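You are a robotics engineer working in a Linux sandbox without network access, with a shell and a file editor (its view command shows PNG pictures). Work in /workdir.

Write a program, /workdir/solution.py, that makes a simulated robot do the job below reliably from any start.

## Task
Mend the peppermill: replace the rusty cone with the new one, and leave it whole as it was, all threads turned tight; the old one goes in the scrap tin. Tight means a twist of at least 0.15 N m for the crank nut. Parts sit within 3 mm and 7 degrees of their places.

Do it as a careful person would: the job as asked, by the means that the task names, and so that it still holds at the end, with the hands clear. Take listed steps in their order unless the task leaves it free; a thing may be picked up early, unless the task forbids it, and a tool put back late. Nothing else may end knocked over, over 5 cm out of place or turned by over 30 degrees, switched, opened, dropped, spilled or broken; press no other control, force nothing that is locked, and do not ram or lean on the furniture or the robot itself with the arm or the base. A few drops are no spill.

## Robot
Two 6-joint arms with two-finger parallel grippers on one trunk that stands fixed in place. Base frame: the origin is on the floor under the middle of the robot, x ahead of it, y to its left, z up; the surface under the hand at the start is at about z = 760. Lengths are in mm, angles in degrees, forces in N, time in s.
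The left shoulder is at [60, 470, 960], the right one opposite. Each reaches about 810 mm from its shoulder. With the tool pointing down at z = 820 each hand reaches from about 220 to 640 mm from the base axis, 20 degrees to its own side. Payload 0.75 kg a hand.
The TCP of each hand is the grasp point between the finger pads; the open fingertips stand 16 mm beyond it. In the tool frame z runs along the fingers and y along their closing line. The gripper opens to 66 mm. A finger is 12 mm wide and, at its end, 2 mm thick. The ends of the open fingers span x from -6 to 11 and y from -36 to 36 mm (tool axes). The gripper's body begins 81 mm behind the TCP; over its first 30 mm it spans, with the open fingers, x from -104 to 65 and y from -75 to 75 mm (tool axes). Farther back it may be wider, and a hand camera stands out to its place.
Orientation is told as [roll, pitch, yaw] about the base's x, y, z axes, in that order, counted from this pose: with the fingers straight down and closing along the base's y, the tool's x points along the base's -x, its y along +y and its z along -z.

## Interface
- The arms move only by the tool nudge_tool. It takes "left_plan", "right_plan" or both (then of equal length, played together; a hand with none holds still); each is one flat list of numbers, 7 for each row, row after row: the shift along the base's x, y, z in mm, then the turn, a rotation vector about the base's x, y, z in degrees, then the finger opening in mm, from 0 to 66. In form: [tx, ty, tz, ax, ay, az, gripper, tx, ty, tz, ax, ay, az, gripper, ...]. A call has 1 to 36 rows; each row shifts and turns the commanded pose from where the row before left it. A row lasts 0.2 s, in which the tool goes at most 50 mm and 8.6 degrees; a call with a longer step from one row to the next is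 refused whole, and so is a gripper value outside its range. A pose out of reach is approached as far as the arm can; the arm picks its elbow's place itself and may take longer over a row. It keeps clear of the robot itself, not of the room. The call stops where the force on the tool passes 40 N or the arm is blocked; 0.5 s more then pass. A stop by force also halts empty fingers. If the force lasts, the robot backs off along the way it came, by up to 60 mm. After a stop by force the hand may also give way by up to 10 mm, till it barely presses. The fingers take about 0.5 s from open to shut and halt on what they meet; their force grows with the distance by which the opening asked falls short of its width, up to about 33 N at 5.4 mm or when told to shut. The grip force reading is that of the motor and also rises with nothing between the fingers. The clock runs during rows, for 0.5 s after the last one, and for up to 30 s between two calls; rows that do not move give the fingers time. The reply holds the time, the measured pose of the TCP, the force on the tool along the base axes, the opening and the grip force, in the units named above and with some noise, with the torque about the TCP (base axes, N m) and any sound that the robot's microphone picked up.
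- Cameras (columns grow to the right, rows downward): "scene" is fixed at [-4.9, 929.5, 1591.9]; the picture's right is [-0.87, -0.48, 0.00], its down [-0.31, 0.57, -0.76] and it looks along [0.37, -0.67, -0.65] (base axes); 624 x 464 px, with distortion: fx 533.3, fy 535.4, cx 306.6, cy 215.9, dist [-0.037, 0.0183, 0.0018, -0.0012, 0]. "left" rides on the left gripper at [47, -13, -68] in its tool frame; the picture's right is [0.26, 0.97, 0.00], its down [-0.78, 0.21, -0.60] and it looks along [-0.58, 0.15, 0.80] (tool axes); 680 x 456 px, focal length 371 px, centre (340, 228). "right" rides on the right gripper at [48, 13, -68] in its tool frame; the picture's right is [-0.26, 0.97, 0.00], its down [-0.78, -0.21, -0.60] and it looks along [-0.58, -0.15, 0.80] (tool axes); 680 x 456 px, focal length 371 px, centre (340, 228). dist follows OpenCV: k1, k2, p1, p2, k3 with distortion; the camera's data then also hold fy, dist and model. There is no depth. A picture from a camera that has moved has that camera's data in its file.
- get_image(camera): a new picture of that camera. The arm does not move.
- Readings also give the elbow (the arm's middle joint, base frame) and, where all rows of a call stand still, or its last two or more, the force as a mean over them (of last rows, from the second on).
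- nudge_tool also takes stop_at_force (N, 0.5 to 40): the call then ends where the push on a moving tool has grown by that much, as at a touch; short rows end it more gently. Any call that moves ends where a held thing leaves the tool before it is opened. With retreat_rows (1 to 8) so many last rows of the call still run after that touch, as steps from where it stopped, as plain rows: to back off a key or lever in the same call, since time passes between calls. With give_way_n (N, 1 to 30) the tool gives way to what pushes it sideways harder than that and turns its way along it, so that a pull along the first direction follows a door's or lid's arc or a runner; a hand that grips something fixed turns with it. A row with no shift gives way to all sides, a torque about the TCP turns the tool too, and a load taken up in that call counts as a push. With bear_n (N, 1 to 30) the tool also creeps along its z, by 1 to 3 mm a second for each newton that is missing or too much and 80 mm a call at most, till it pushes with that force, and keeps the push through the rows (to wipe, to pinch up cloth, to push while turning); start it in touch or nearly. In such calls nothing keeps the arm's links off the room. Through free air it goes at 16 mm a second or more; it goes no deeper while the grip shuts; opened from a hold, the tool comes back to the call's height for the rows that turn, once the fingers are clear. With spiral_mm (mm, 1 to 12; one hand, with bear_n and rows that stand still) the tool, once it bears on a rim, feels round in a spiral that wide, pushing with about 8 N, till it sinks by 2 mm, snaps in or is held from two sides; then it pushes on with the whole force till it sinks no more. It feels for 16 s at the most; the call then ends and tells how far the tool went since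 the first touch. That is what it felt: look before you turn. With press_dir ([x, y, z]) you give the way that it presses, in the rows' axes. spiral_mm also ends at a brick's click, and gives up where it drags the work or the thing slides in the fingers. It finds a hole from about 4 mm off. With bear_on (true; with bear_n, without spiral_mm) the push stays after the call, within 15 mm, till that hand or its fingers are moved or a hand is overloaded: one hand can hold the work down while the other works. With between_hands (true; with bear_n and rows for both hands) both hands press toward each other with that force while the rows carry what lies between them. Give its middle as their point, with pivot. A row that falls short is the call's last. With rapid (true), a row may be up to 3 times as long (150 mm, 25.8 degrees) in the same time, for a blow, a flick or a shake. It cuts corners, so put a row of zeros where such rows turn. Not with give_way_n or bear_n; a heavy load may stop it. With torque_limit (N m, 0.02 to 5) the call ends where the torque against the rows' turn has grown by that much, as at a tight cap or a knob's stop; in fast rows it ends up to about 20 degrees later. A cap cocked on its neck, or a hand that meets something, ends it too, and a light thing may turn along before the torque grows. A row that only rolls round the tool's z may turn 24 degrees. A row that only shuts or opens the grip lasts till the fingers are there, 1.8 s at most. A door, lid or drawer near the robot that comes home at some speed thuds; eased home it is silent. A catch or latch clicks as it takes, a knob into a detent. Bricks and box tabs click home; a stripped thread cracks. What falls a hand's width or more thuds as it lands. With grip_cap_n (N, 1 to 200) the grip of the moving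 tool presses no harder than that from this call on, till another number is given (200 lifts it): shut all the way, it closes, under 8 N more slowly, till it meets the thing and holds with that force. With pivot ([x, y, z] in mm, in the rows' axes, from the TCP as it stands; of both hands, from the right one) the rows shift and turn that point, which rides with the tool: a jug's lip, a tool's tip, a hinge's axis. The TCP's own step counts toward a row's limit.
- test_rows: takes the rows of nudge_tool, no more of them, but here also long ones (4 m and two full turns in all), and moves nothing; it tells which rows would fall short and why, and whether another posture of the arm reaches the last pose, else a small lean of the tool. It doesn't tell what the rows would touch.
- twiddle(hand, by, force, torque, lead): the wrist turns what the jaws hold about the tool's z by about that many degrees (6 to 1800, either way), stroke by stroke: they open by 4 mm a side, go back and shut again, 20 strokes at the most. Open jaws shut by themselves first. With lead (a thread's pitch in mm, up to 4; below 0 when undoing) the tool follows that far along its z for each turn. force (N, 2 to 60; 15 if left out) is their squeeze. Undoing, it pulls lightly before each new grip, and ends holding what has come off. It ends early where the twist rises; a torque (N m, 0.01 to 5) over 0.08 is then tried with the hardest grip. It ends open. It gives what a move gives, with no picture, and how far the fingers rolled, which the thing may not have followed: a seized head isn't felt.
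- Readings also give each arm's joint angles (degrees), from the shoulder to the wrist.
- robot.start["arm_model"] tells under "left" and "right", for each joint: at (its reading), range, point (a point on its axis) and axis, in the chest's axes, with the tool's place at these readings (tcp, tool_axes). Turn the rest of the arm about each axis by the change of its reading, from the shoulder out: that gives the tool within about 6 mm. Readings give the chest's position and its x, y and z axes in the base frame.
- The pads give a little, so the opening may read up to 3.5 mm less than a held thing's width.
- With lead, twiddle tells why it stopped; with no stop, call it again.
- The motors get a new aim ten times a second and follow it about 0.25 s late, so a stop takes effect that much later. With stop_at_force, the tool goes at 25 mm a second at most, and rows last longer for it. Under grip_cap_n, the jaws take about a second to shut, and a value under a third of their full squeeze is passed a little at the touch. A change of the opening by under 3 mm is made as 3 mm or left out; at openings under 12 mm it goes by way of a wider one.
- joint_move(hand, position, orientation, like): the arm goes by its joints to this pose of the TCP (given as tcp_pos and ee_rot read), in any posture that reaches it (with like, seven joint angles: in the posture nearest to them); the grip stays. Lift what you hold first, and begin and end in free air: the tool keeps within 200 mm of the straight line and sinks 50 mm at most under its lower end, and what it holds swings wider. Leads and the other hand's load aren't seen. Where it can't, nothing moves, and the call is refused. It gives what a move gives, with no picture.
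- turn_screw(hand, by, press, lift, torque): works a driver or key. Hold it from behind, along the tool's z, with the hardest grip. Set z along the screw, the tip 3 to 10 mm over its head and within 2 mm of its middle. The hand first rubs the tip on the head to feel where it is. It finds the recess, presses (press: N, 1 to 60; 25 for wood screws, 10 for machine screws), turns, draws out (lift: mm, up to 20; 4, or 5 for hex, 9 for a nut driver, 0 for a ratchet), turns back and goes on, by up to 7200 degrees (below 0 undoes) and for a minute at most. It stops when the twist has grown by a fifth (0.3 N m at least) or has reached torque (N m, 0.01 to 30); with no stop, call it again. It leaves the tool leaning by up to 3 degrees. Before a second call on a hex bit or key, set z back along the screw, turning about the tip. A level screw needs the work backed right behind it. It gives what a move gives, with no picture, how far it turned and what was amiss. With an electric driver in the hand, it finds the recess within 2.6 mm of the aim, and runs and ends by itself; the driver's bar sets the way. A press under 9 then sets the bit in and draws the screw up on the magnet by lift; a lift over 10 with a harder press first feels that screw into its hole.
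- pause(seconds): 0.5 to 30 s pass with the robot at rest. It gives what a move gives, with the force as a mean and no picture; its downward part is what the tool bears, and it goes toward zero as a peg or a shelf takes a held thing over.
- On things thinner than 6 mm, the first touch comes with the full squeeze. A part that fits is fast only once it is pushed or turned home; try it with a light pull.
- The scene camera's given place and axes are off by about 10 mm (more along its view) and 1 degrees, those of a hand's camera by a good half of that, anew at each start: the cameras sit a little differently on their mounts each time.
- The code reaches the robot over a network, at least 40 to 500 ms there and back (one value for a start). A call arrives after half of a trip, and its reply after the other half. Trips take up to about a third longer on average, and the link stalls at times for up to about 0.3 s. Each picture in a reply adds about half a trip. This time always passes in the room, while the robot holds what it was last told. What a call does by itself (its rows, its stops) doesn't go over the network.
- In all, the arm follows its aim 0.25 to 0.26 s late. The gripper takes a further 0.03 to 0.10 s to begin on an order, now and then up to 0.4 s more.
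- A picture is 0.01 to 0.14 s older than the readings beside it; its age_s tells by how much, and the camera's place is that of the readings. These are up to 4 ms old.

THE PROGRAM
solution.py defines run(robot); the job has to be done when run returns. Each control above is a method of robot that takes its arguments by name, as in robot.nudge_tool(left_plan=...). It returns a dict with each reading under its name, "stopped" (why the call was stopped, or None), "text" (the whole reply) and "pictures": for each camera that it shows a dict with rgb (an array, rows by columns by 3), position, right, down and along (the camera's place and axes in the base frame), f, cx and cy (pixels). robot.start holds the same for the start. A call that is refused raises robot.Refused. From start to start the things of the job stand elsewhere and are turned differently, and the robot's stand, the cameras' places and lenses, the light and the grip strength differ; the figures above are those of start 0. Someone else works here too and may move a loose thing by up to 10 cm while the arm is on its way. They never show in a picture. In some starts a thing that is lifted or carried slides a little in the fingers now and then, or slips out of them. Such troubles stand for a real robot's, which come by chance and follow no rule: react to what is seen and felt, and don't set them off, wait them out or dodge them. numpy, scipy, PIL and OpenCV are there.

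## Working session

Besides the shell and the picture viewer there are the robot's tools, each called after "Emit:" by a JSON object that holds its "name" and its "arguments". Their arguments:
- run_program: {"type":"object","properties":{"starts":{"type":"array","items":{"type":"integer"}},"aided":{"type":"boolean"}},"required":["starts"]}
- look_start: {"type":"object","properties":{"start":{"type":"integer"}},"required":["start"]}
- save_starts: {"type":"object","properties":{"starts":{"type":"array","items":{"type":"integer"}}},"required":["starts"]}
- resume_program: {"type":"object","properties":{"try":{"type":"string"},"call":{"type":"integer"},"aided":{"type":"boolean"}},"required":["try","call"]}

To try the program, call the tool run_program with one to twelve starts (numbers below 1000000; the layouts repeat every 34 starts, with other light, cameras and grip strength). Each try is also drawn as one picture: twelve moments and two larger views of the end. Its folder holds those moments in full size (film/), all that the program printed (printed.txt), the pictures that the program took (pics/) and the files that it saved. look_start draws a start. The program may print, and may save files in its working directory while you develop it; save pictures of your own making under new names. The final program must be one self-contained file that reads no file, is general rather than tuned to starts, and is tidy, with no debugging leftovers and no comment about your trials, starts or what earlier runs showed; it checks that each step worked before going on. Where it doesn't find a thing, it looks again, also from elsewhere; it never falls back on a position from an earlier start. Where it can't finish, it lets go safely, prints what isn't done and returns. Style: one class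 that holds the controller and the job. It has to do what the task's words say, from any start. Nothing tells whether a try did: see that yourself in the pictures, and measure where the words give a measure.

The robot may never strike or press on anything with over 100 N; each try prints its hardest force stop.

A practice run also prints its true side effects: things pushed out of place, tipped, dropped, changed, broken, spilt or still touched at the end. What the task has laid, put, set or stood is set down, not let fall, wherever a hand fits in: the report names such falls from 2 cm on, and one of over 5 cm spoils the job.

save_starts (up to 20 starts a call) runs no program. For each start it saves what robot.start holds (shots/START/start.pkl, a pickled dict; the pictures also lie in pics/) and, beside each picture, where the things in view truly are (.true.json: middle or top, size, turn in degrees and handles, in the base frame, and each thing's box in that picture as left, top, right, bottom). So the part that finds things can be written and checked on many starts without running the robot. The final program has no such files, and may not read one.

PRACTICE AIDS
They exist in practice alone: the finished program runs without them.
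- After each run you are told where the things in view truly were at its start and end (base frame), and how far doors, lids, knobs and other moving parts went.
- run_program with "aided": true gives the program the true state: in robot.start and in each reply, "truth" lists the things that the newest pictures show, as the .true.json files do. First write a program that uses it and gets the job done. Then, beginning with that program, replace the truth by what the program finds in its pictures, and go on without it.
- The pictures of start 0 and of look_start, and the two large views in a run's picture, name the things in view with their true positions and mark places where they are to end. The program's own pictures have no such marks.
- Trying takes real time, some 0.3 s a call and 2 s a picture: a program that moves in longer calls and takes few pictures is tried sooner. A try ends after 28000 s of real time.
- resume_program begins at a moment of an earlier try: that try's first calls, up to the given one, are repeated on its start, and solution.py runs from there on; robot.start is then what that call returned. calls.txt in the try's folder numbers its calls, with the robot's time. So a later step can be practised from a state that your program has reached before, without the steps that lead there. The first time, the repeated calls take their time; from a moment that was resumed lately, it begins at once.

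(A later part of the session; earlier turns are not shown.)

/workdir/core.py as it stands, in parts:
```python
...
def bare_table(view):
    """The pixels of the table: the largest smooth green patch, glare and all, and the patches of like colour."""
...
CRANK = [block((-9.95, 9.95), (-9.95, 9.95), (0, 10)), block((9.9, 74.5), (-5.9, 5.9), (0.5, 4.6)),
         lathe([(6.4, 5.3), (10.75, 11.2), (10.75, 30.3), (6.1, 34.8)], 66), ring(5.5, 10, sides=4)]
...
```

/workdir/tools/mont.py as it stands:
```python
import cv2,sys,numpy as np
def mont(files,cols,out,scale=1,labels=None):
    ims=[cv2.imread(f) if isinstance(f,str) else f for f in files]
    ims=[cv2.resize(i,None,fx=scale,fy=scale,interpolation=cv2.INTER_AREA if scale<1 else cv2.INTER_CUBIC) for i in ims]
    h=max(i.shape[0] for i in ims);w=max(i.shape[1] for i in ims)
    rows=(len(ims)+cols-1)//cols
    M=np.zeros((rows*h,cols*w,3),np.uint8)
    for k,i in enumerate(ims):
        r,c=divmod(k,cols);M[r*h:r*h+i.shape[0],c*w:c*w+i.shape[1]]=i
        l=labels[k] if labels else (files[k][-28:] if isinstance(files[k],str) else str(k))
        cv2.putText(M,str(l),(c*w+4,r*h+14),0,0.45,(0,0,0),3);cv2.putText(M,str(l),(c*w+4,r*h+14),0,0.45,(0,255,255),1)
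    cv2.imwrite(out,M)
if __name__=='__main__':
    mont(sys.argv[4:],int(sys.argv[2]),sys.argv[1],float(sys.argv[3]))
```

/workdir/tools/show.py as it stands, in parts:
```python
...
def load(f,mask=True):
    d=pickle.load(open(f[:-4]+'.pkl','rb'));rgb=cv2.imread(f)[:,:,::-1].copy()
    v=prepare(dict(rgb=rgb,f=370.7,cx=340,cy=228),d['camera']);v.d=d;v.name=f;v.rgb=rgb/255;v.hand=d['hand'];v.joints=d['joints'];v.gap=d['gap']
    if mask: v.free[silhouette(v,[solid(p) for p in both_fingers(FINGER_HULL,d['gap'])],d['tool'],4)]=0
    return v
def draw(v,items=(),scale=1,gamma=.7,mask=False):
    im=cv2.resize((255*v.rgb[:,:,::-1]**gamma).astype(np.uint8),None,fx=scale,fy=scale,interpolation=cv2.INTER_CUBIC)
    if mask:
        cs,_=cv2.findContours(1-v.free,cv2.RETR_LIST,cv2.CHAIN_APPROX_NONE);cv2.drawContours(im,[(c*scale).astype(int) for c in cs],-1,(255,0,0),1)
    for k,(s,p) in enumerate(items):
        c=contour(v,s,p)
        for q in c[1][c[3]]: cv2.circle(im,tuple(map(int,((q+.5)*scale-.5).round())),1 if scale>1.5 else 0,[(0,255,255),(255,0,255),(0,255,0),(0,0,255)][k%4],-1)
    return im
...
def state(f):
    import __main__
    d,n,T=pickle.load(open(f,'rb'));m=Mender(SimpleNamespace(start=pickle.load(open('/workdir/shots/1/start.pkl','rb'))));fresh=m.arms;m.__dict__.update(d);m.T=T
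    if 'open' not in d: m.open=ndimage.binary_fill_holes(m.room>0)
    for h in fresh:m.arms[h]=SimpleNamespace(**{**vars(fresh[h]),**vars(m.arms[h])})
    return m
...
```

```bash
cd /workdir && grep -h "out of reach" runs/037_start29/log.txt runs/039_start61/log.txt | cut -c1-250; sed -n '/INJECTED/,$p' runs/039_start61/log.txt | grep -v "^== saved\| mill " | cut -c1-170 | head -120
```

```text
  #759 nudge_tool ["left hand out of reach, approached as far as the arm can: row 1 (row 1: the arm would meet the robot's body; short by 7.0 mm and 1.0 degrees)"]
#760 TROUBLE a pose was out of reach
  #807 nudge_tool ["left hand out of reach, approached as far as the arm can: row 1 (row 1: the arm would meet the robot's body; short by 6.0 mm and 0.0 degrees)"]
#808 TROUBLE a pose was out of reach
  #857 nudge_tool ["left hand out of reach, approached as far as the arm can: row 21 (row 21: the arm would meet the robot's body; short by 7.0 mm and 0.0 degrees)"]
#858 TROUBLE a pose was out of reach
  #500 nudge_tool ['left hand out of reach, approached as far as the arm can: row 12 (row 12: joint 6 at its end (1 is at the shoulder); short by 3.0 mm and 4.0 degrees)']
  #532 nudge_tool ['left hand out of reach, approached as far as the arm can: row 6 (row 6: joint 6 at its end (1 is at the shoulder); short by 31.0 mm and 0.0 degrees)']
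  #535 nudge_tool ['left hand out of reach, approached as far as the arm can: row 13 (row 13: joint 6 at its end (1 is at the shoulder); short by 6.0 mm and 3.0 degrees)']
#536 TROUBLE a pose was out of reach
  #560 nudge_tool ['left hand out of reach, approached as far as the arm can: row 6 (row 6: joint 6 at its end (1 is at the shoulder); short by 30.0 mm and 0.0 degrees)']
  #563 nudge_tool ['left hand out of reach, approached as far as the arm can: row 13 (row 13: joint 6 at its end (1 is at the shoulder); short by 4.0 mm and 2.0 degrees)']
#564 TROUBLE a pose was out of reach
#68 INJECTED DROP new cone at [-58.6 219.4  24.7]
#71 TROUBLE injected drop
#85 shaft nut 0.53 [-0.  -0.1 -0.1 -0.1  0.4 -0. ]
#89 nut  -0.05 err [ 0.   0.3 -1.1  0.  -0.   0.1] F [4.2, -3.4, 2.3] gap 22.4
#91 moments 0.00 -18
#95 shaft nut 0.51 [ 0.1 -0.1 -0.2  0.3  0.3  0. ]
#98 nut  -0.22 err [ 0.2  0.4  1.   0.2 -0.1 -0.3] F [3.4, -2.8, 2.3] gap 21.8
#100 moments 0.00 -12
#104 shaft nut 0.50 [0.1 0.1 0.8 0.8 0.2 0. ]
#108 nut  0.79 err [ 0.5  0.1 -1.   0.2 -0.3 -0.2] F [7.4, -6.8, 4.7] gap 22.1
#114 shaft nut 0.52 [ 0.2  0.   1.5  0.6  0.1 -0. ]
#117 nut  1.55 err [-0.1  0.1 -1.5  0.4 -0.1 -0.1] F [4.8, -2.5, 3.1] gap 21.6
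#123 shaft nut 0.48 [ 0.4 -0.3  2.2  0.   0.4  0. ]
#128 nut  2.24 err [ 0.1  0.  -0.7  0.1 -0.1 -0.2] F [5.2, -5.5, 1.4] gap 21.6
#134 shaft nut 0.52 [ 0.3 -0.3  2.8  1.2  0.4 -0. ]
#138 nut  2.78 err [-0.4  0.4 -0.9  0.1 -0.1  0. ] F [-2.0, 2.5, 0.1] gap 21.3
#144 shaft nut 0.45 [ 0.2 -0.4  3.3 -0.2 -0.2 -0. ]
#150 nut  3.30 err [ 0.1  0.2  0.1 -0.1 -0.   0. ] F [-2.3, 1.4, -0.6] gap 21.3
#156 shaft nut 0.46 [ 0.3 -0.4  4.2 -0.4  0.2 -0. ]
#161 nut  4.24 err [-0.2  0.3 -0.3 -0.2 -0.1  0. ] F [1.1, -0.7, -0.8] gap 21.3
#167 shaft nut 0.51 [ 0.3 -0.4  4.8  1.3  0.3 -0. ]
#172 nut  4.78 err [ 0.8 -0.1  0.6 -0.2 -0.2 -0.1] F [4.3, -3.1, 2.8] gap 21.3
#178 shaft nut 0.48 [ 0.5 -0.4  6.   0.3  0.5 -0. ]
#183 nut  6.01 err [-0.2  0.2 -1.4  0.1  0.2  0.2] F [-3.8, 2.6, -0.3] gap 21.6
#189 shaft nut 0.47 [ 0.3 -0.4  6.9  0.4  0.3 -0.1]
#195 nut  6.89 err [ 0.8  0.6 -0.3  0.   0.   0. ] F [-1.0, 0.7, 0.0] gap 21.6
#201 shaft nut 0.47 [ 0.3 -0.1  6.7  0.4  0.3 -0. ]
#205 nut  6.67 err [ 0.2  0.6 -0.6  0.1  0.   0.2] F [-4.0, 3.0, 0.7] gap 21.6
#222 closed nut 0.00 err [ 0.4 -0.1 -0.4  0.2 -0.2  0.1] F [-1.2, 1.0, 0.7] gap 21.3
#226 grip nut 0.61 [ 0.7 -0.4 -0.1 -0.  -0.2 -0.1]
#228 grip nut 0.59 [ 0.3  0.2 -0.4  0.1 -0.3  0. ]
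#231 down nut 0.00 err [-0.   0.5 -1.5  0.3  0.2  0. ] F [-1.2, 1.5, 3.8] gap 21.3
#242 closed crank 0.00 err [ 0.2  0.3 -1.6  0.1  0.1 -0.1] F [1.9, -2.2, 1.1] gap 19.3
#246 grip crank 0.57 [ 0.7 -0.4  0.2  8.5  5.1 -0.1]
#248 grip crank 0.51 [ 0.2 -0.3 -0.5 -0.4  0.1 -0.1]
#251 down crank 0.00 err [ 0.7 -0.1 -0.7 -0.1 -0.   0.1] F [-0.7, 1.1, 5.3] gap 19.3
#262 closed lid 0.00 err [ 0.7 -0.7 -1.3 -0.1 -0.1  0. ] F [3.5, -4.1, 1.5] gap 18.5
#266 grip lid 0.66 [-0.3 -0.  -0.3 -0.3 -0.4 -0.3]
#268 grip lid 0.63 [ 0.1  0.1 -0.2 -0.  -0.1  0.1]
#271 down lid 0.00 err [-0.3 -0.5  0.1 -0.1  0.1 -0.3] F [-3.2, 0.1, 6.5] gap 18.5
#282 closed hopper 0.00 err [ 0.5  0.4  0.3  0.1 -0.3  0. ] F [-0.3, 0.2, -0.6] gap 58.5
#286 grip hopper 0.61 [ 0.5  0.4  0.2  0.  -0.4  0.3]
#288 grip hopper 0.64 [-0.2  0.   0.1  0.   0.1  0.4]
#291 down hopper 0.00 err [ 0.8  0.5  0.2  0.1 -0.1  0.1] F [-0.6, 0.9, 9.7] gap 58.5
#302 closed old cone 0.00 err [ 0.3 -0.2  0.3 -0.3 -0.5 -0.3] F [0.6, -0.7, 1.0] gap 17.6
#306 grip old cone 0.34 [-0.7  0.4  1.3 -0.9 -1.2  1.8]
#308 grip old cone 0.36 [-0.1  0.   0.1 -0.   0.1  0.2]
#311 down old cone 0.00 err [ 0.1 -1.  -0.7 -0.2 -0.2  0. ] F [1.1, -1.3, 5.6] gap 17.1
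#320 tin  0.52 [ 512.6 -195.9  758.5] yaw 105 tilt 2
#325 examine old cone 0.38 [323.6   3.2 761. ] yaw -72 tilt 1
#328 hover old cone 0.28 [323.7   2.7 761.8] yaw -72 tilt 0
#337 closed old cone 0.00 err [-0.1 -1.3  0.3 -0.3  0.  -0.1] F [-2.3, -3.4, 0.2] gap 17.1
#339 grip old cone 0.44 [-0.4 -1.2  1.3  0.5  0.5  0.3]
#341 grip old cone 0.34 [ 0.  -0.1  0.3 -0.2 -0.   0. ]
#346 down old cone 2.94 err [ 2.2  1.7  2.9  0.3 -0.7  0.3] F [3.9, 4.0, 10.6] gap 17.1
#354 examine old cone 0.32 [ 514.8 -193.2  765.7] yaw -3 tilt 1
#359 tin  0.49 [ 512.7 -195.6  758.5] yaw 106 tilt 2
#365 examine new cone 0.28 [346.4 349.1 760.9] yaw -11 tilt 2
#368 hover new cone 0.28 [345.3 349.7 762. ] yaw -12 tilt 0
#373 closed new cone 0.00 err [ 0.2 -0.7 -0.4  0.1  0.1 -0.1] F [0.0, -0.1, 1.3] gap 17.1
#375 grip new cone 0.38 [ 0.1 -0.5 -0.4  0.3 -0.9 -0. ]
#377 grip new cone 0.45 [ 0.1 -0.1 -0.1 -0.  -0.1  0.1]
#378 aimed new cone 0.00 err [-0.1  0.1 -2.2 -0.   0.1 -0.1] F [6.1, -4.4, 2.1] gap 17.1
#383 lowered new cone 0.00 err [ 0.5 -0.4  0.5 -0.2 -0.2  0.2] F [1.5, -1.5, 12.1] gap 17.1
#388 shaft new cone 0.27 [-0.1 -0.7  2.9  1.  -2.4  0.1]
#388 shaft new cone 0.30 [-0.1 -0.1  2.   0.1 -2.   0.1]
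#393 examine hopper 0.66 [373.2 564.1 760.6] yaw 4 tilt 0
#396 hover hopper 0.67 [372.7 564.3 760.5] yaw 4 tilt 0
#401 closed hopper 0.00 err [ 0.   0.4 -0.7  0.1  0.2 -0. ] F [1.6, 0.5, 4.2] gap 58.5
#403 grip hopper 0.64 [ 0.5  0.5 -0.4  0.2 -0.   0.3]
#405 grip hopper 0.61 [ 0.  -0.1 -0.  -0.  -0.1 -0.1]
#406 aimed hopper 0.00 err [ 0.3 -0.4 -0.6 -0.  -0.2  0.1] F [6.0, -6.2, 1.6] gap 58.5
#409 lowered hopper 0.00 err [ 0.4  0.1 -0.2 -0.1 -0.2  0.1] F [-0.9, 0.2, 1.1] gap 58.5
#414 shaft hopper 0.60 [-0.1 -0.2 -0.1  0.4  0.3  0. ]
#414 shaft hopper 0.59 [-0.2  0.1 -0.2  0.1  0.2  0. ]
#419 examine lid 0.60 [388.  450.5 760.8] yaw 28 tilt 0
#422 hover lid 0.68 [387.5 450.9 760.4] yaw 28 tilt 0
#427 closed lid 0.00 err [ 0.5  0.4 -1.   0.1  0.1  0.1] F [0.2, -0.2, 1.3] gap 19.0
#429 grip lid 0.61 [ 0.3  0.3 -0.4  0.  -0.1 -0.2]
#430 INJECTED DROP lid at [ -4.7  33.5 209.4]
#433 TROUBLE injected drop
#441 shaft lid 0.35 [ 0.1 -0.1 -3.6  2.3  0.7  0. ]
#441 shaft lid 0.33 [-0.1 -0.1 -4.1  0.4  0.1 -0. ]
#446 examine crank 0.49 [507.5 259.8 761.3] yaw -74 tilt 0
#449 hover crank 0.47 [507.5 260.2 759.6] yaw -74 tilt 0
#458 closed crank 0.00 err [-1.  -0.4 -1.6 -0.3  0.2  0.3] F [2.6, -0.5, 0.0] gap 19.3
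#460 grip crank 0.44 [-0.8 -1.5 -2.  -0.9 -0.4  1.2]
#461 INJECTED DROP crank at [ 27.   31.4 209.4]
#464 TROUBLE injected drop
#475 examine crank 0.01 [471.1 148.6 756.4] yaw 123 tilt 4
#485 examine crank 0.59 [626.6 170.7 770.5] yaw -106 tilt 159
#488 hover crank 0.56 [625.9 170.8 770.6] yaw -105 tilt 159
#496 TROUBLE the fingers met something on their way to the crank
  #500 nudge_tool ['left hand out of reach, approached as far as the arm can: row 12 (row 12: joint 6 at its end (1 is at the shoulder); short by 3.0 mm and 4.0 degrees)'
#516 examine crank 0.55 [625.4 169.5 770.6] yaw -107 tilt 159
#519 hover crank 0.58 [624.7 169.4 770.7] yaw -106 tilt 159
#529 TROUBLE the fingers met something on their way to the crank
  #532 nudge_tool ['left hand out of reach, approached as far as the arm can: row 6 (row 6: joint 6 at its end (1 is at the shoulder); short by 31.0 mm and 0.0 degrees)']
  #535 nudge_tool ['left hand out of reach, approached as far as the arm can: row 13 (row 13: joint 6 at its end (1 is at the shoulder); short by 6.0 mm and 3.0 degrees)'
#536 TROUBLE a pose was out of reach
#545 examine crank 0.51 [623.5 168.6 770.4] yaw -108 tilt 159
#548 hover crank 0.54 [623.  168.5 770.5] yaw -107 tilt 159
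#557 TROUBLE the fingers met something on their way to the crank
  #560 nudge_tool ['left hand out of reach, approached as far as the arm can: row 6 (row 6: joint 6 at its end (1 is at the shoulder); short by 30.0 mm and 0.0 degrees)']
  #563 nudge_tool ['left hand out of reach, approached as far as the arm can: row 13 (row 13: joint 6 at its end (1 is at the shoulder); short by 4.0 mm and 2.0 degrees)'
#564 TROUBLE a pose was out of reach
#573 examine crank 0.55 [621.5 166.9 770.4] yaw -109 tilt 159
#576 hover crank 0.57 [621.  167.1 770.5] yaw -108 tilt 159
#580 TROUBLE the fingers met something on their way to the crank
#590 examine crank 0.55 [621.1 166.2 770.4] yaw -109 tilt 160
#593 hover crank 0.61 [620.5 166.1 770.6] yaw -108 tilt 159
#599 TROUBLE the fingers met something on their way to the crank
#609 examine crank 0.56 [620.6 165.7 770.5] yaw -110 tilt 159
#612 hover crank 0.59 [620.2 165.9 770.6] yaw -109 tilt 159
#616 TROUBLE the fingers met something on their way to the crank
#626 examine crank 0.57 [619.9 164.5 770.3] yaw -110 tilt 160
#629 hover crank 0.58 [619.2 164.7 770.5] yaw -110 tilt 160
#635 TROUBLE the fingers met something on their way to the crank
#645 examine crank 0.53 [619.1 163.9 770.6] yaw -111 tilt 160
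#648 hover crank 0.56 [618.6 164.5 770.7] yaw -110 tilt 160
```

```bash
cd /workdir && cat > tools/t7.py <<'E'
from show import *
C=pickle.load(open('runs/039_start61/calls.pkl','rb'))
for n,k,a,r in C:
    if 486<=n<=502 or 520<=n<=536: print(n,k,r.get('left_tcp_pos'),r.get('left_ee_rot'),r.get('left_joint angles'),r.get('left_ft_force'),r['stopped'])
m=state('runs/039_start61/state_496.pkl');print(m.table,m.places['crank'],m.T.get('crank'),m.T.get('mill'))
ims=[]
for f in ('v485','v488','v519'):
    v=load('runs/039_start61/%s.png'%f);ims.append(draw(v,[(CRANK,m.places['crank'])]))
cv2.imwrite('v/a.png',np.hstack(ims))
E
python3 tools/t7.py 2>&1 | cut -c1-260; ls runs/039_start61/film
```

```text
486 nudge_tool [551.8, 129.1, 947.5] [-3.3, -17.0, 4.4] [37.7, 42.6, 0.0, 47.9, -9.1, 74.8, 42.8] [-12.9, 9.0, -2.4] None
487 nudge_tool [618.4, 113.9, 820.9] [25.8, 36.7, 168.0] [27.8, 50.2, 0.0, 67.9, 39.1, 25.7, 156.9] [0.9, -1.6, 3.2] None
488 get_image None None None None None
489 nudge_tool [621.8, 113.4, 810.7] [25.9, 36.8, 168.4] [27.8, 51.8, 0.0, 67.0, 39.8, 24.8, 156.3] [-8.3, 3.7, 5.8] None
490 nudge_tool [620.4, 112.7, 810.7] [26.7, 36.5, 168.5] [27.6, 51.8, 0.0, 67.1, 41.5, 25.4, 154.8] [5.5, -2.7, 2.9] None
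491 nudge_tool [618.3, 113.1, 810.7] [25.8, 36.5, 168.1] [27.9, 51.3, 0.0, 67.8, 40.1, 24.9, 155.8] [2.4, -1.2, 4.7] None
492 nudge_tool [618.9, 113.2, 810.3] [26.3, 36.7, 168.3] [27.8, 51.4, 0.0, 67.9, 41.3, 24.7, 154.8] [-3.2, 2.9, 6.8] None
493 nudge_tool [619.1, 113.4, 810.0] [26.6, 36.5, 168.4] [27.6, 51.6, 0.0, 67.7, 41.9, 25.2, 154.3] [-6.5, 3.2, 9.4] None
494 nudge_tool [620.4, 112.7, 809.7] [26.0, 36.9, 168.4] [27.9, 51.7, 0.0, 67.5, 40.5, 24.5, 155.6] [-0.9, 2.3, 9.9] None
495 nudge_tool [618.4, 113.2, 810.1] [26.0, 36.3, 168.1] [27.8, 51.5, 0.0, 67.5, 40.1, 25.4, 156.0] [5.5, -2.5, 5.2] None
496 nudge_tool [624.8, 111.6, 807.8] [26.3, 38.0, 168.8] [27.8, 52.4, 0.0, 66.9, 42.2, 23.4, 153.8] [1.1, -0.5, 12.8] None
497 nudge_tool [619.9, 114.2, 851.5] [25.8, 35.9, 168.4] [27.8, 47.5, 0.0, 66.5, 33.5, 29.4, 163.5] [0.0, 1.1, -4.1] None
498 nudge_tool [621.1, 113.1, 853.5] [26.3, 36.5, 168.7] [27.8, 47.4, 0.0, 66.5, 34.4, 29.0, 162.8] [7.2, -3.4, -3.9] None
499 nudge_tool [618.5, 110.2, 983.1] [39.8, -21.7, -118.3] [27.8, 39.3, 0.0, 56.2, 23.9, 45.4, -93.5] [0.7, 0.5, -4.6] None
500 nudge_tool [617.9, 110.6, 1035.9] [30.8, 34.2, 174.7] [27.8, 38.6, 0.0, 47.5, 21.0, 53.7, -173.6] [-9.2, 3.8, -3.4] None
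501 joint_move [618.6, 110.4, 1035.6] [30.9, 34.3, 174.8] [27.8, 38.7, 0.0, 47.5, 21.0, 53.4, -173.5] [10.4, -5.8, 3.1] None
502 nudge_tool [340.1, 564.5, 1056.3] [3.1, 16.4, 5.5] [-14.8, -2.0, 0.0, 94.7, -5.8, 102.9, -10.4] [6.6, 1.3, 2.2] None
520 nudge_tool [618.5, 113.6, 810.5] [25.7, 36.7, 167.2] [27.7, 51.4, 0.0, 67.8, 41.1, 25.3, 154.2] [-8.1, 5.7, 5.0] None
521 nudge_tool [617.5, 113.8, 810.0] [26.5, 36.3, 167.2] [27.4, 51.5, 0.0, 67.6, 42.6, 26.2, 152.8] [-7.5, 5.1, 7.2] None
522 nudge_tool [617.7, 112.2, 810.3] [25.1, 36.2, 167.1] [28.0, 51.5, 0.0, 67.1, 38.4, 25.8, 157.1] [-2.9, 2.4, 4.3] None
523 nudge_tool [618.8, 112.3, 809.8] [26.2, 37.0, 167.9] [27.8, 51.6, 0.0, 67.8, 41.7, 24.7, 154.0] [7.5, -2.4, 3.1] None
524 nudge_tool [617.0, 112.9, 809.8] [25.9, 36.2, 167.1] [27.7, 51.4, 0.0, 67.6, 40.9, 25.9, 154.5] [0.3, 1.6, 4.6] None
525 nudge_tool [616.8, 113.3, 809.4] [26.3, 35.9, 166.6] [27.4, 51.7, 0.0, 67.2, 42.0, 26.9, 153.1] [-6.7, 3.5, 9.3] None
526 nudge_tool [618.3, 112.1, 809.7] [25.8, 36.6, 167.3] [27.8, 51.6, 0.0, 67.4, 40.9, 25.4, 154.5] [8.5, -1.6, 4.0] None
527 nudge_tool [617.0, 113.2, 809.5] [26.4, 36.6, 167.7] [27.7, 51.4, 0.0, 68.2, 42.5, 25.1, 153.1] [6.6, -2.1, 6.7] None
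528 nudge_tool [616.5, 112.9, 809.5] [25.6, 36.1, 166.9] [27.8, 51.5, 0.0, 67.5, 40.2, 26.0, 155.1] [-5.0, 4.2, 9.3] None
529 nudge_tool [622.2, 111.3, 807.0] [26.0, 37.8, 167.3] [27.7, 52.4, 0.0, 67.0, 42.8, 24.3, 152.1] [-2.2, 2.0, 14.5] None
530 nudge_tool [615.8, 112.5, 848.7] [25.8, 35.9, 166.7] [27.7, 47.5, 0.0, 67.0, 35.5, 29.9, 160.4] [0.3, 0.3, -5.1] None
531 nudge_tool [616.1, 112.1, 850.5] [25.8, 36.1, 166.7] [27.7, 47.4, 0.0, 66.9, 35.5, 30.0, 160.4] [1.8, -1.0, -5.0] None
532 nudge_tool [613.9, 109.8, 997.9] [26.7, 36.5, 166.6] [27.8, 38.4, 0.0, 54.8, 24.0, 48.2, 175.6] [-0.3, 0.5, -4.7] None
533 joint_move [613.9, 109.0, 999.7] [27.1, 36.7, 166.7] [27.8, 38.4, 0.0, 54.5, 24.3, 48.3, 175.5] [6.9, -3.4, 1.9] None
534 nudge_tool [613.9, 108.0, 1047.7] [37.8, -25.0, -115.7] [27.8, 39.3, 0.0, 43.7, 21.6, 57.7, -84.3] [-4.7, 1.7, 0.5] None
535 nudge_tool [611.7, 108.9, 1073.3] [29.8, 34.8, 170.9] [27.8, 39.5, 0.0, 38.5, 20.6, 62.1, -173.9] [-14.1, 5.2, -5.4] None
536 joint_move [611.4, 109.1, 1073.9] [29.8, 34.9, 171.0] [27.8, 39.6, 0.0, 38.4, 20.6, 62.1, -173.9] [-9.1, 6.3, -4.7] None
759.8399457301128 [[ -0.25  -0.96  -0.07 626.56]
 [ -0.9    0.26  -0.34 170.66]
 [  0.35  -0.02  -0.94 770.51]
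 [  0.     0.     0.     1.  ]] None None
00_0s.png
01_46s.png
02_123s.png
03_183s.png
04_258s.png
05_409s.png
06_567s.png
07_875s.png
08_1028s.png
09_1211s.png
10_1497s.png
11_1692s.png
```

View /workdir/v/a.png

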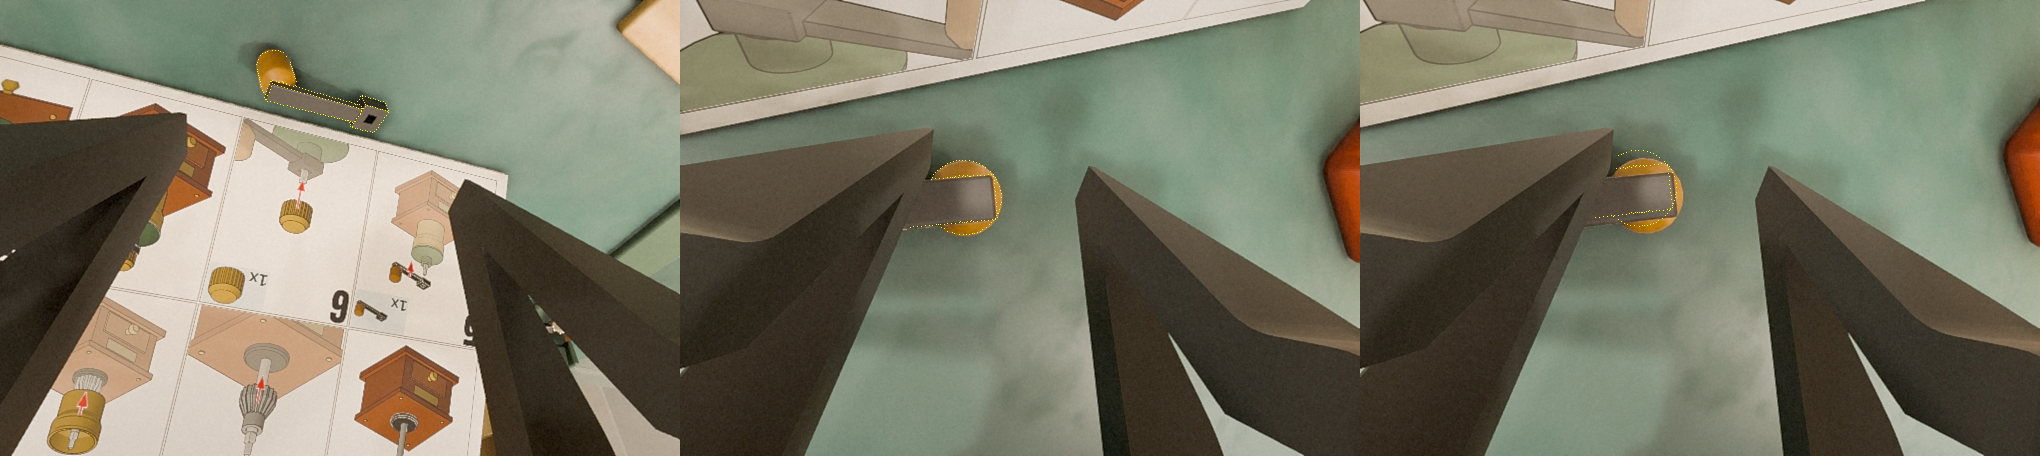

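```bash
cd /workdir && cat > tools/t7.py <<'E'
from show import *
C=pickle.load(open('runs/039_start35/calls.pkl','rb'))
for n,k,a,r in C:
    if 486<=n<=508 and k!='get_image': print(n,k,r.get('left_tcp_pos'),r.get('left_ee_rot'),r.get('left_joint angles'),r.get('left_ft_force'),r['stopped'])
E
python3 tools/t7.py 2>&1 | cut -c1-200; grep -n "#4[7-9][0-9]\|#5[01][0-9]" runs/039_start35/log.txt | cut -c1-150; cat tools/map.py; ls runs/039_start35/*.pkl | grep state | tr '\n' ' '; python3 tools/mont.py v/a.png 3 1 runs/039_start35/v49*.png runs/039_start35/v50*.png runs/039_start35/film/11*.png
```

```text
487 nudge_tool [506.0, 416.8, 813.9] [3.4, 41.1, 82.5] [-9.0, 41.2, 0.0, 86.2, 39.5, 74.7, 53.7] [-8.0, -1.1, 1.1] None
489 nudge_tool [517.2, 415.5, 810.1] [3.7, 41.4, 82.3] [-8.7, 43.7, 0.0, 82.2, 39.3, 76.3, 54.8] [-8.2, -0.4, 1.9] None
490 nudge_tool [528.9, 415.4, 807.2] [4.0, 40.9, 82.4] [-8.3, 45.9, 0.0, 78.3, 38.7, 77.3, 56.5] [-10.7, -1.3, 1.9] None
491 nudge_tool [538.4, 416.2, 805.2] [3.9, 40.9, 83.2] [-8.3, 47.4, 0.0, 75.6, 38.9, 77.7, 57.6] [-10.1, -0.8, 3.1] None
492 nudge_tool [539.2, 416.6, 798.6] [4.0, 40.7, 83.5] [-8.3, 48.2, 0.0, 75.3, 38.9, 77.1, 57.6] [-9.3, -1.5, 3.3] None
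493 nudge_tool [541.0, 417.3, 795.5] [3.1, 40.4, 82.7] [-8.3, 48.5, 0.0, 75.3, 38.9, 76.4, 56.9] [-3.1, -0.1, 2.3] None
494 nudge_tool [541.2, 416.8, 792.3] [3.0, 40.6, 82.8] [-8.3, 48.9, 0.0, 75.3, 39.1, 76.1, 56.6] [-3.4, 0.1, 2.8] None
495 nudge_tool [540.4, 416.9, 788.2] [3.1, 40.6, 82.5] [-8.3, 49.4, 0.0, 75.2, 39.1, 76.0, 56.1] [-7.9, -1.4, 3.9] None
496 nudge_tool [542.5, 416.1, 787.5] [2.6, 40.8, 82.7] [-8.3, 49.6, 0.0, 75.1, 39.6, 75.6, 56.0] [-9.3, -1.5, 5.5] None
497 nudge_tool [542.4, 416.5, 786.4] [2.5, 40.8, 82.4] [-8.4, 49.7, 0.0, 75.1, 39.5, 75.5, 55.8] [-8.8, -1.6, 9.0] None
498 nudge_tool [542.5, 416.5, 786.3] [2.5, 40.8, 82.4] [-8.4, 49.7, 0.0, 75.1, 39.5, 75.5, 55.8] [-8.3, 0.4, 9.7] None
499 nudge_tool [542.3, 416.4, 785.4] [2.4, 40.8, 82.2] [-8.4, 49.9, 0.0, 75.0, 39.5, 75.5, 55.5] [-9.2, -0.1, 11.9] None
500 nudge_tool [541.8, 416.3, 785.6] [2.6, 40.9, 82.3] [-8.4, 49.9, 0.0, 75.0, 39.5, 75.7, 55.6] [-3.6, -1.2, 0.4] None
501 nudge_tool [542.0, 416.2, 785.7] [2.5, 41.0, 82.3] [-8.4, 49.9, 0.0, 75.0, 39.6, 75.7, 55.6] [-0.7, 0.1, -0.4] None
502 nudge_tool [539.1, 417.4, 817.6] [3.2, 40.5, 82.5] [-8.3, 45.9, 0.0, 75.6, 38.4, 78.5, 58.1] [10.0, 1.3, -4.4] None
503 nudge_tool [537.9, 417.8, 818.0] [3.8, 40.4, 82.9] [-8.3, 45.8, 0.0, 75.6, 38.2, 78.8, 58.5] [2.3, 0.4, -3.6] None
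504 nudge_tool [553.1, 434.8, 885.7] [1.5, 2.4, -37.2] [5.1, 33.0, 0.0, 75.2, -2.7, 73.0, -31.3] [12.1, -1.1, -1.4] None
506 nudge_tool [510.7, 384.4, 886.8] [2.7, -15.0, 21.6] [15.6, 19.8, 0.0, 98.5, -14.3, 52.2, 45.4] [8.2, -2.2, -1.0] None
508 nudge_tool [510.9, 384.1, 886.9] [2.6, -15.1, 21.6] [15.6, 19.8, 0.0, 98.6, -14.3, 52.0, 45.4] [8.5, -1.8, -2.0] None
136:#475 examine crank 0.46 [541.6 348.2 767.2] yaw 35 tilt 91
137:#478 hover crank 0.39 [541.  348.8 766.9] yaw 35 tilt 91
138:#484 closed crank 0.00 err [ 0.5  0.1 -0.6 -0.2 -0.2  0.7] F [3.7, 0.5, 0.5] gap 20.2
139:#486 grip crank 0.25 [ 0.6  0.5  4.5 -0.3  4.9  0.1]
140:#488 grip crank 0.25 [-0.8 -3.8  0.9 -0.  -1.3 -3.3]
141:#499 down crank -2.93 err [ 1.7  0.7 -2.9 -0.3 -0.4  0.2] F [-9.2, -0.1, 11.9] gap 20.2
143:#507 examine crank 0.53 [616.5 397.7 756.9] yaw 165 tilt 0
144:#510 hover crank 0.52 [616.2 397.6 756.9] yaw 165 tilt 0
145:#517 closed crank 0.00 err [ 0.2 -0.7  0.4 -0.6  0.   0.2] F [-0.1, 0.1, 0.4] gap 19.3
146:#519 grip crank 0.44 [-0.6 -0.5 -0.6  1.9  2.7  0.4]
# map.py STATE fitted(0/1) name tilt ... : where can a part be grasped
from show import *
import time
f=sys.argv[1]; m=state(f); m.places={}; 
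A=m.arms['left']; t=pointing((400,300,800),-20); print(m.forearm('left',t)[[0,-1]])
ims=[];rng=np.random.default_rng(0)
for spec in sys.argv[2:]:
    name,tilt=spec.split(':'); tilt=int(tilt)
    far=upright((300,900,m.table))
    m.places={k:far for k in STACK[STACK.index(name):]}
    im=np.dstack([np.clip(m.room*1,0,60)]*2+[m.walls*.9]).astype(np.uint8); im=cv2.resize(im,None,fx=3,fy=3,interpolation=0); n=np.zeros(3,int)
    for p in m.cells(0)[::5,::5][m.room[::5,::5]>6]:
        if norm(p[:2]-m.mill[:2,3])>300 or p[1]<40: continue
        pl=resting(name,p,turn([0,0,rng.uniform(0,360)])@turn([tilt,0,0]))
        if distances(carry(pl,PARTS[name].corners),m.obstacles()).min()<5 or charted(m.room,carry(pl,PARTS[name].corners)).min()<4: continue
        k=0 if m.choose_grasp('left',name,pl) is not None else 1 if m.choose_grasp('left',name,pl,True) is not None else 2; n[k]+=1
        cv2.circle(im,tuple(int(x) for x in((p[:2]-CELLS[0,0])*3/4)[::-1]),4,[(0,255,0),(0,255,255),(0,0,255)][k],-1)
    print(spec,n,flush=True); ims.append(im[::-1,::-1][60:,150:650].copy())
mont(ims,3,'v/a.png',1,sys.argv[2:])
runs/039_start35/state_188.pkl runs/039_start35/state_208.pkl runs/039_start35/state_235.pkl runs/039_start35/state_257.pkl runs/039_start35/state_277.pkl runs/039_start35/state_299.pkl runs/039_start35/state_340.pkl runs/039_start35/state_374.pkl runs/039_start35/state_38.pkl runs/039_start35/state_402.pkl runs/039_start35/state_434.pkl runs/039_start35/state_454.pkl runs/039_start35/state_460.pkl runs/039_start35/state_50.pkl runs/039_start35/state_502.pkl runs/039_start35/state_544.pkl runs/039_start35/state_564.pkl runs/039_start35/state_572.pkl runs/039_start35/state_758.pkl runs/039_start35/state_761.pkl [ WARN:0@0.012] global loadsave.cpp:275 findDecoder imread_('runs/039_start35/v49*.png'):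 can't open/read file: check file path/integrity
Traceback (most recent call last):
  File "/workdir/tools/mont.py", line 14, in <module>
    mont(sys.argv[4:],int(sys.argv[2]),sys.argv[1],float(sys.argv[3]))
    ~~~~^^^^^^^^^^^^^^^^^^^^^^^^^^^^^^^^^^^^^^^^^^^^^^^^^^^^^^^^^^^^^^
  File "/workdir/tools/mont.py", line 4, in mont
    ims=[cv2.resize(i,None,fx=scale,fy=scale,interpolation=cv2.INTER_AREA if scale<1 else cv2.INTER_CUBIC) for i in ims]
         ~~~~~~~~~~^^^^^^^^^^^^^^^^^^^^^^^^^^^^^^^^^^^^^^^^^^^^^^^^^^^^^^^^^^^^^^^^^^^^^^^^^^^^^^^^^^^^^^^
cv2.error: OpenCV(4.12.0) /io/opencv/modules/imgproc/src/resize.cpp:4208: error: (-215:Assertion failed) !ssize.empty() in function 'resize'
```

View /workdir/v/a.png

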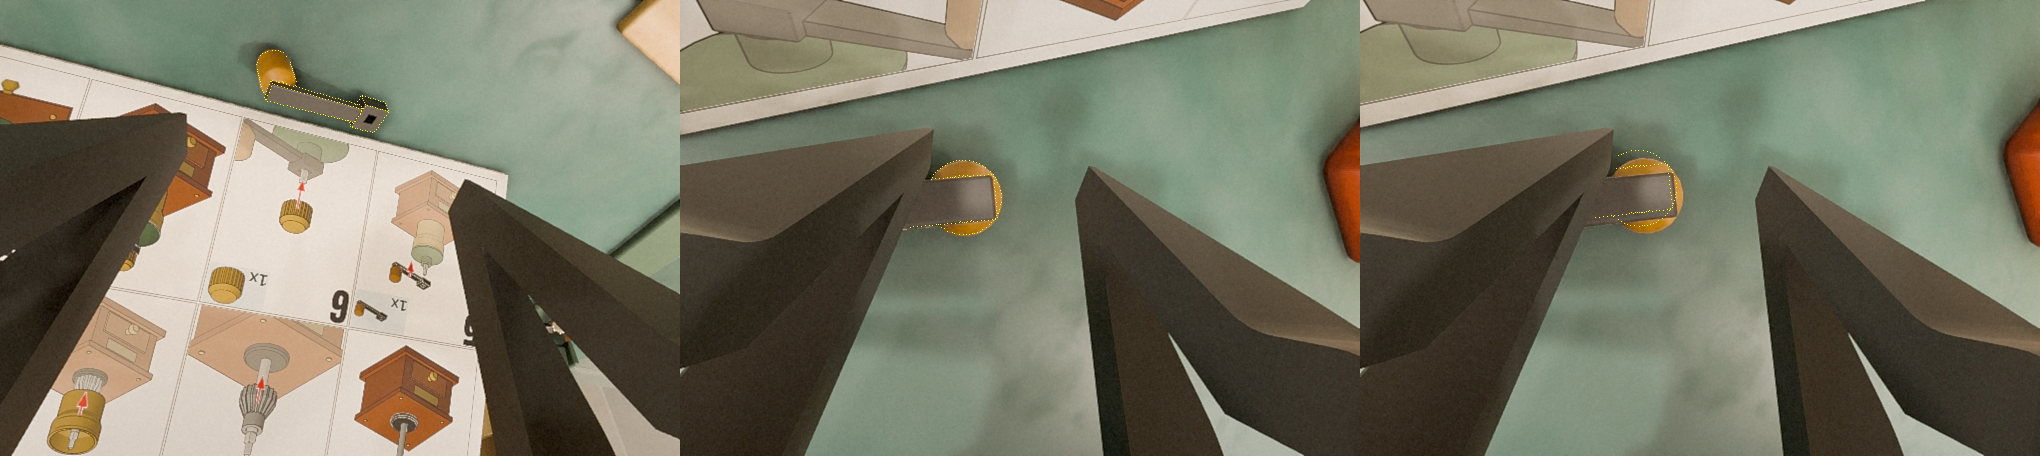

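```bash
cd /workdir && cat tools/ch2.py | head -40; python3 - <<'E'
import sys; sys.path.insert(0,'tools')
from show import *
m=state('runs/039_start35/state_502.pkl')
for k,t in m.T.items(): print(k,{a:b for a,b in t.items() if a not in('name','box')})
E
ls runs/039_start35/v0[0-3]*.png
```

```text
from show import *
import time
runs=sys.argv[1:]
ims=[]
for run in runs:
    ns=sorted(int(f.split('_')[-1][:-4]) for f in glob.glob(run+'/state_*.pkl'))
    m=state(run+'/state_%d.pkl'%ns[0]); T={}
    for n,k,a,r in pickle.load(open(run+'/calls.pkl','rb'))[:300]:
        for t in r.get('truth',[]): T.setdefault(t['name'],t)
    vs=[load(f) for f in sorted(glob.glob(run+'/v*.png')) if int(f[-7:-4])<=ns[0]]
    old=m.board,m.tin; t0=time.time()
    m.chart(vs); m.board=m.tin=None; m.spot_tin(vs); m.spot_board(vs)
    mill=m.mill; m.spot_mill(vs[:4]); d=norm((m.mill-mill)[:2,3]); m.mill=mill
    print(run[5:],*['-' if a is None or b is None else '%.0f'%norm(a[:2,3]-b[:2,3]) for a,b in zip(old,(m.board,m.tin))],'mill %.0f'%d,'slope %.2f'%max(np.median(norm(np.dstack(v.slopes),axis=2)) for v in vs),'%.0fs'%(time.time()-t0),end='; ',flush=True)
    im=np.dstack([np.clip(m.room*3,0,255),np.clip(m.room*3,0,255)+0*m.room,m.walls*.9]).astype(np.uint8); im[~m.open&(m.walls==0)]=(70,0,0)
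    im=cv2.resize(im,None,fx=4/3,fy=4/3,interpolation=0)
    for t in T.values():
        if 'size' in t and 'yaw' in t and 'centre' in t:
            R=turn([0,0,t['yaw']])[:2,:2];z=np.array(t['size'][:2])/2
            cv2.polylines(im,[np.array([((R@(z*k)+t['centre'][:2]-CELLS[0,0])/3)[::-1] for k in((1,1),(1,-1),(-1,-1),(-1,1))]).astype(int)],True,(255,0,255))
    ims.append(im[::-1,::-1].copy())
mont(ims,4,'v/a.png',1,[r[9:] for r in runs])
peppermill {'centre': [403.0, 131.0, 851.0], 'size': [114.0, 126.0, 183.0], 'yaw': -83.0, 'tilt': 0, 'foot_top_z': [760.0, 943.0]}
new cone {'centre': [409.0, 131.0, 863.0], 'size': [34.0, 34.0, 38.0], 'yaw': 132.0, 'tilt': 0, 'foot_top_z': [844.0, 882.0]}
brass hopper {'centre': [409.0, 131.0, 868.0], 'size': [60.0, 60.0, 60.0], 'yaw': -123.0, 'tilt': 0, 'foot_top_z': [838.0, 898.0]}
hopper lid {'centre': [409.0, 131.0, 906.0], 'size': [62.0, 62.0, 28.0], 'yaw': -83.0, 'tilt': 0, 'foot_top_z': [892.0, 920.0]}
mill crank {'centre': [580.0, 417.0, 777.0], 'size': [87.0, 22.0, 35.0], 'yaw': 166.0, 'tilt': 0, 'foot_top_z': [760.0, 795.0]}
crank nut {'centre': [324.0, 250.0, 770.0], 'size': [24.0, 24.0, 20.0], 'yaw': 161.0, 'tilt': 0, 'foot_top_z': [760.0, 780.0]}
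scrap {'top': [465.0, -164.0, 764.0], 'size': [104.0, 84.0], 'yaw': -102.0}
scrap tin {'centre': [465.0, -164.0, 772.0], 'size': [110.0, 90.0, 25.0], 'yaw': -102.0, 'tilt': 0, 'foot_top_z': [760.0, 785.0]}
spares board {'centre': [443.0, 308.0, 771.0], 'size': [100.0, 100.0, 22.0], 'yaw': -115.0, 'tilt': 0, 'foot_top_z': [760.0, 782.0]}
peppermill leaflet {'centre': [708.0, 115.0, 893.0], 'size': [420.0, 193.0, 265.0], 'yaw': -88.0, 'tilt': 0, 'foot_top_z': [760.0, 1025.0]}
nutcracker {'centre': [798.0, 436.0, 789.0], 'size': [90.0, 345.0, 58.0], 'yaw': -77.0, 'tilt': 0, 'foot_top_z': [760.0, 818.0]}
rusty cone {'centre': [471.0, -160.0, 783.0], 'size': [34.0, 34.0, 38.0], 'yaw': -99.0, 'tilt': 0, 'foot_top_z': [764.0, 802.0]}
crisper box {'centre': [781.0, 660.0, 846.0], 'size': [200.0, 400.0, 170.0], 'yaw': -90.0, 'tilt': 0, 'foot_top_z': [760.0, 932.0]}
nutcracker lever {'centre': [934.0, 467.0, 960.0], 'handles': [[951.0, 470.0, 1056.0]], 'moves': 'turns', 'axis': [-0.22, 0.98, 0.0], 'pivot': [907.0, 461.0, 804.0], 'now': 100.0, 'shut_open': [0.0, 100.0]}
runs/039_start35/v005.png
runs/039_start35/v007.png
runs/039_start35/v009.png
runs/039_start35/v011.png
runs/039_start35/v013.png
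runs/039_start35/v015.png
runs/039_start35/v017.png
runs/039_start35/v019.png
runs/039_start35/v021.png
runs/039_start35/v024.png
runs/039_start35/v026.png
runs/039_start35/v028.png
runs/039_start35/v030.png
runs/039_start35/v032.png
runs/039_start35/v034.png
runs/039_start35/v036.png
runs/039_start35/v038.png
```

```bash
cd /workdir && python3 tools/ch2.py runs/039_start35 && python3 -c "
import sys; sys.path.insert(0,'tools')
from show import *
a=cv2.imread('v/a.png');ims=[cv2.resize(a,None,fx=1.5,fy=1.5)]
for f in ('v005','v007'):
    v=load('runs/039_start35/%s.png'%f);im=draw(v);b=bare_table(v);im2=im.copy();im2[b]=im2[b]*.6+(90,0,0);ims.append(im2)
ims.append(cv2.imread(sorted(glob.glob('runs/039_start35/film/*'))[0]))
mont([cv2.resize(i,(680,456)) for i in ims],2,'v/a.png',1)"
```

```text
039_start35 0 0 mill 1 slope 0.93 9s; 
```

View /workdir/v/a.png

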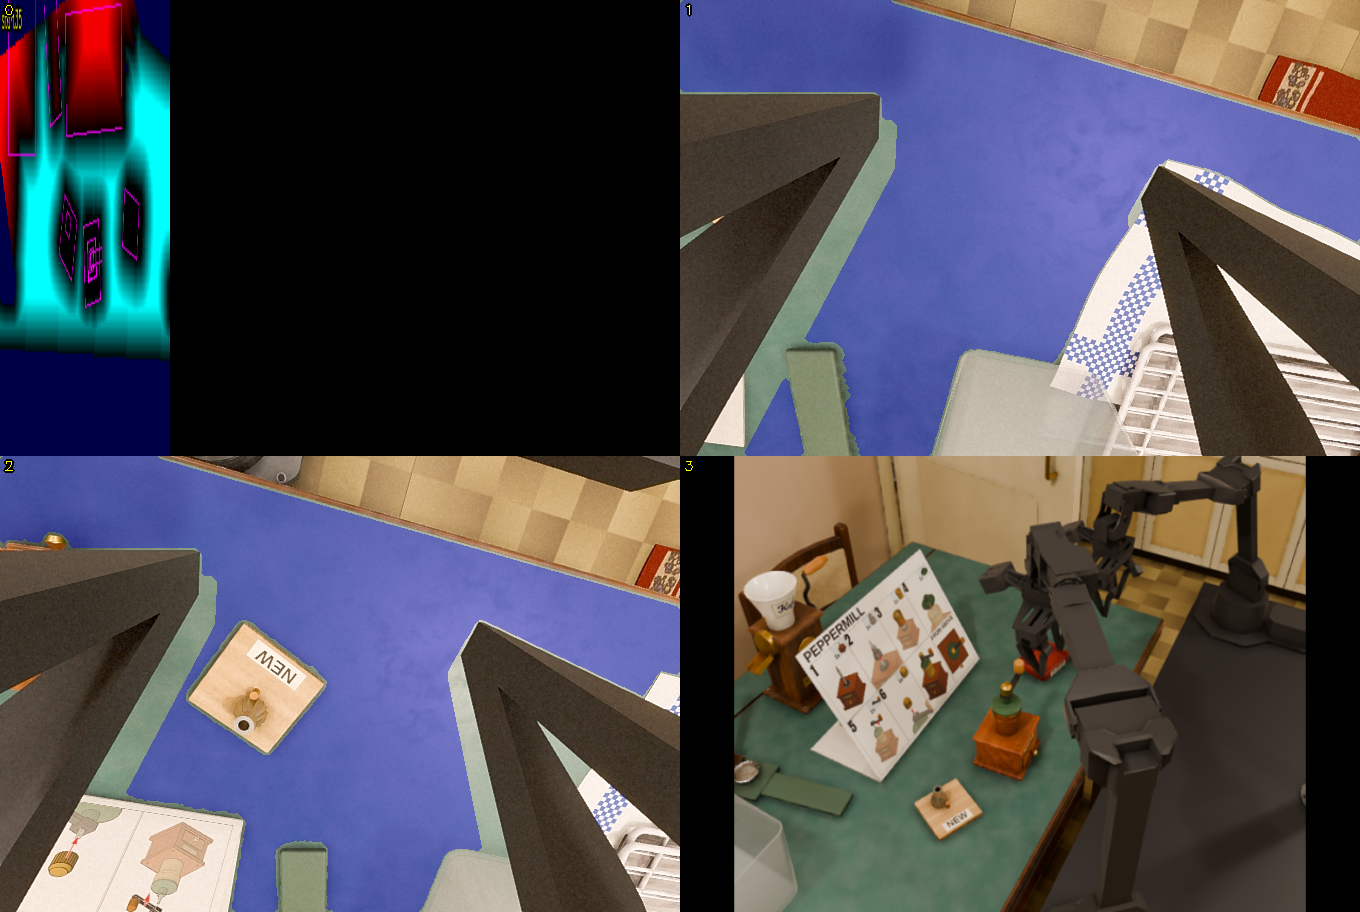

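```bash
cd /workdir && for s in 40 36; do grep -n -A14 "INJECTED DROP hopper" runs/039_start$s/log.txt | cut -c1-130 | head -34; done; python3 - <<'E'
import sys; sys.path.insert(0,'tools')
from show import *
for s in (40,):
    last=None
    for n,k,a,r in pickle.load(open('runs/039_start%d/calls.pkl'%s,'rb')):
        for t in r.get('truth',[]):
            if t['name']=='brass hopper':
                c=(t['centre'],t['tilt'])
                if last is None or norm(np.array(c[0])-last[0])>15: print(n,c); last=c
E
python3 tools/mont.py v/a.png 3 1 runs/039_start40/film/0[0346]*.png runs/039_start40/film/11*.png
```

```text
130:#453 INJECTED DROP hopper at [ 91.6 256.8 211. ]
131-  #454 nudge_tool ['heard: thud, thud']
132-#456 TROUBLE injected drop
133-== saved 456  18:46:27
134-#462 mill  0.45 [-0.7 -0.2  0.8  0.1  0.   0. ]
135-== saved 462 {'new cone': 0.0} 18:46:33
136-#467 examine hopper 0.00 [381.8 313.  811. ] yaw 79 tilt 98
137-#477 examine hopper 0.23 [ 411.2 -190.9  799.7] yaw -102 tilt 94
138-#481 examine hopper 0.23 [ 384.6 -159.9  784. ] yaw -12 tilt 86
139-#485 examine hopper 0.07 [408.  264.6 792. ] yaw -94 tilt 96
140-#497 examine hopper 0.04 [239.8 104.9 773.5] yaw -91 tilt 78
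141-#501 examine hopper 0.08 [378.2 267.7 796.2] yaw 176 tilt 98
142-#505 examine hopper 0.07 [408.9 271.  789.3] yaw -93 tilt 96
143-#505 TROUBLE the hopper was not found
144-== saved 505  18:48:36
138:#528 INJECTED DROP hopper at [-13.  383.5 151.5]
139-  #529 nudge_tool ['heard: thud']
140-#531 TROUBLE injected drop
141-== saved 531  18:48:06
142-#537 mill  0.48 [ 0.2  0.   0.2  0.  -0.   0. ]
143-== saved 537 {'new cone': 0.0} 18:48:12
144-#542 examine hopper 0.68 [462.  468.9 756.8] yaw 0 tilt 0
145-#545 hover hopper 0.78 [461.4 468.8 757.2] yaw 0 tilt 0
146-#550 closed hopper 0.00 err [ 1.1 -0.1 -0.5 -0.2 -0.3  0.3] F [1.5, 0.3, -0.2] gap 58.3
147-#552 grip hopper 0.73 [ 0.5 -0.3 -0.1 -0.1 -0.4 -0.5]
148:#553 INJECTED DROP hopper at [-20.7 384.7 209. ]
149-  #554 nudge_tool ['heard: thud']
150-#556 TROUBLE injected drop
151-== saved 556  18:48:39
152-#562 mill  0.46 [ 0.3 -0.1 -0.1 -0.1 -0.1  0. ]
153-== saved 562 {'new cone': 0.0} 18:48:45
154-#567 examine hopper 0.07 [444.9 513.9 775.5] yaw -55 tilt 71
155-#577 examine hopper 0.59 [401.1 475.1 757. ] yaw -3 tilt 0
156-#580 hover hopper 0.82 [400.3 475.1 757.4] yaw -3 tilt 0
157-#586 closed hopper 0.00 err [ 0.6 -0.5 -1.3 -0.1 -0.2  0.2] F [-0.4, 0.5, -0.2] gap 58.3
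158-#588 grip hopper 0.73 [ 0.6 -0.7  0.3 -0.1 -0.2 -0.1]
159:#589 INJECTED DROP hopper at [-55.8 258.  210.6]
160-  #590 nudge_tool ['heard: thud']
161-#592 TROUBLE injected drop
162-== saved 592  18:49:48
163-  #593 nudge_tool ['heard: thud']
164-#598 mill  0.45 [ 0.  -0.2 -0.  -0.1 -0.   0.1]
165-== saved 598 {'new cone': 0.0} 18:49:54
166-#603 examine hopper 0.05 [408.1 313.1 791.8] yaw 109 tilt 83
167-#613 examine hopper 0.07 [416.4 233.6 801.8] yaw -165 tilt 102
168-#617 examine hopper 0.09 [496.8 295.4 787.1] yaw -161 tilt 84
169-#629 examine hopper 0.07 [415.3 234.4 804.1] yaw -163 tilt 104
170-#633 examine hopper 0.04 [408.9 301.9 790. ] yaw -52 tilt 74
171-#637 examine hopper 0.09 [490.1 285.1 785.4] yaw -162 tilt 72
1 ([337.0, 84.0, 868.0], 0)
280 ([335.0, 89.0, 980.0], 1)
282 ([449.0, 413.0, 815.0], 0)
285 ([446.0, 412.0, 793.0], 0)
453 ([422.0, 346.0, 1000.0], 0)
454 ([439.0, 636.0, 794.0], 2)
455 ([437.0, 656.0, 792.0], 0)
```

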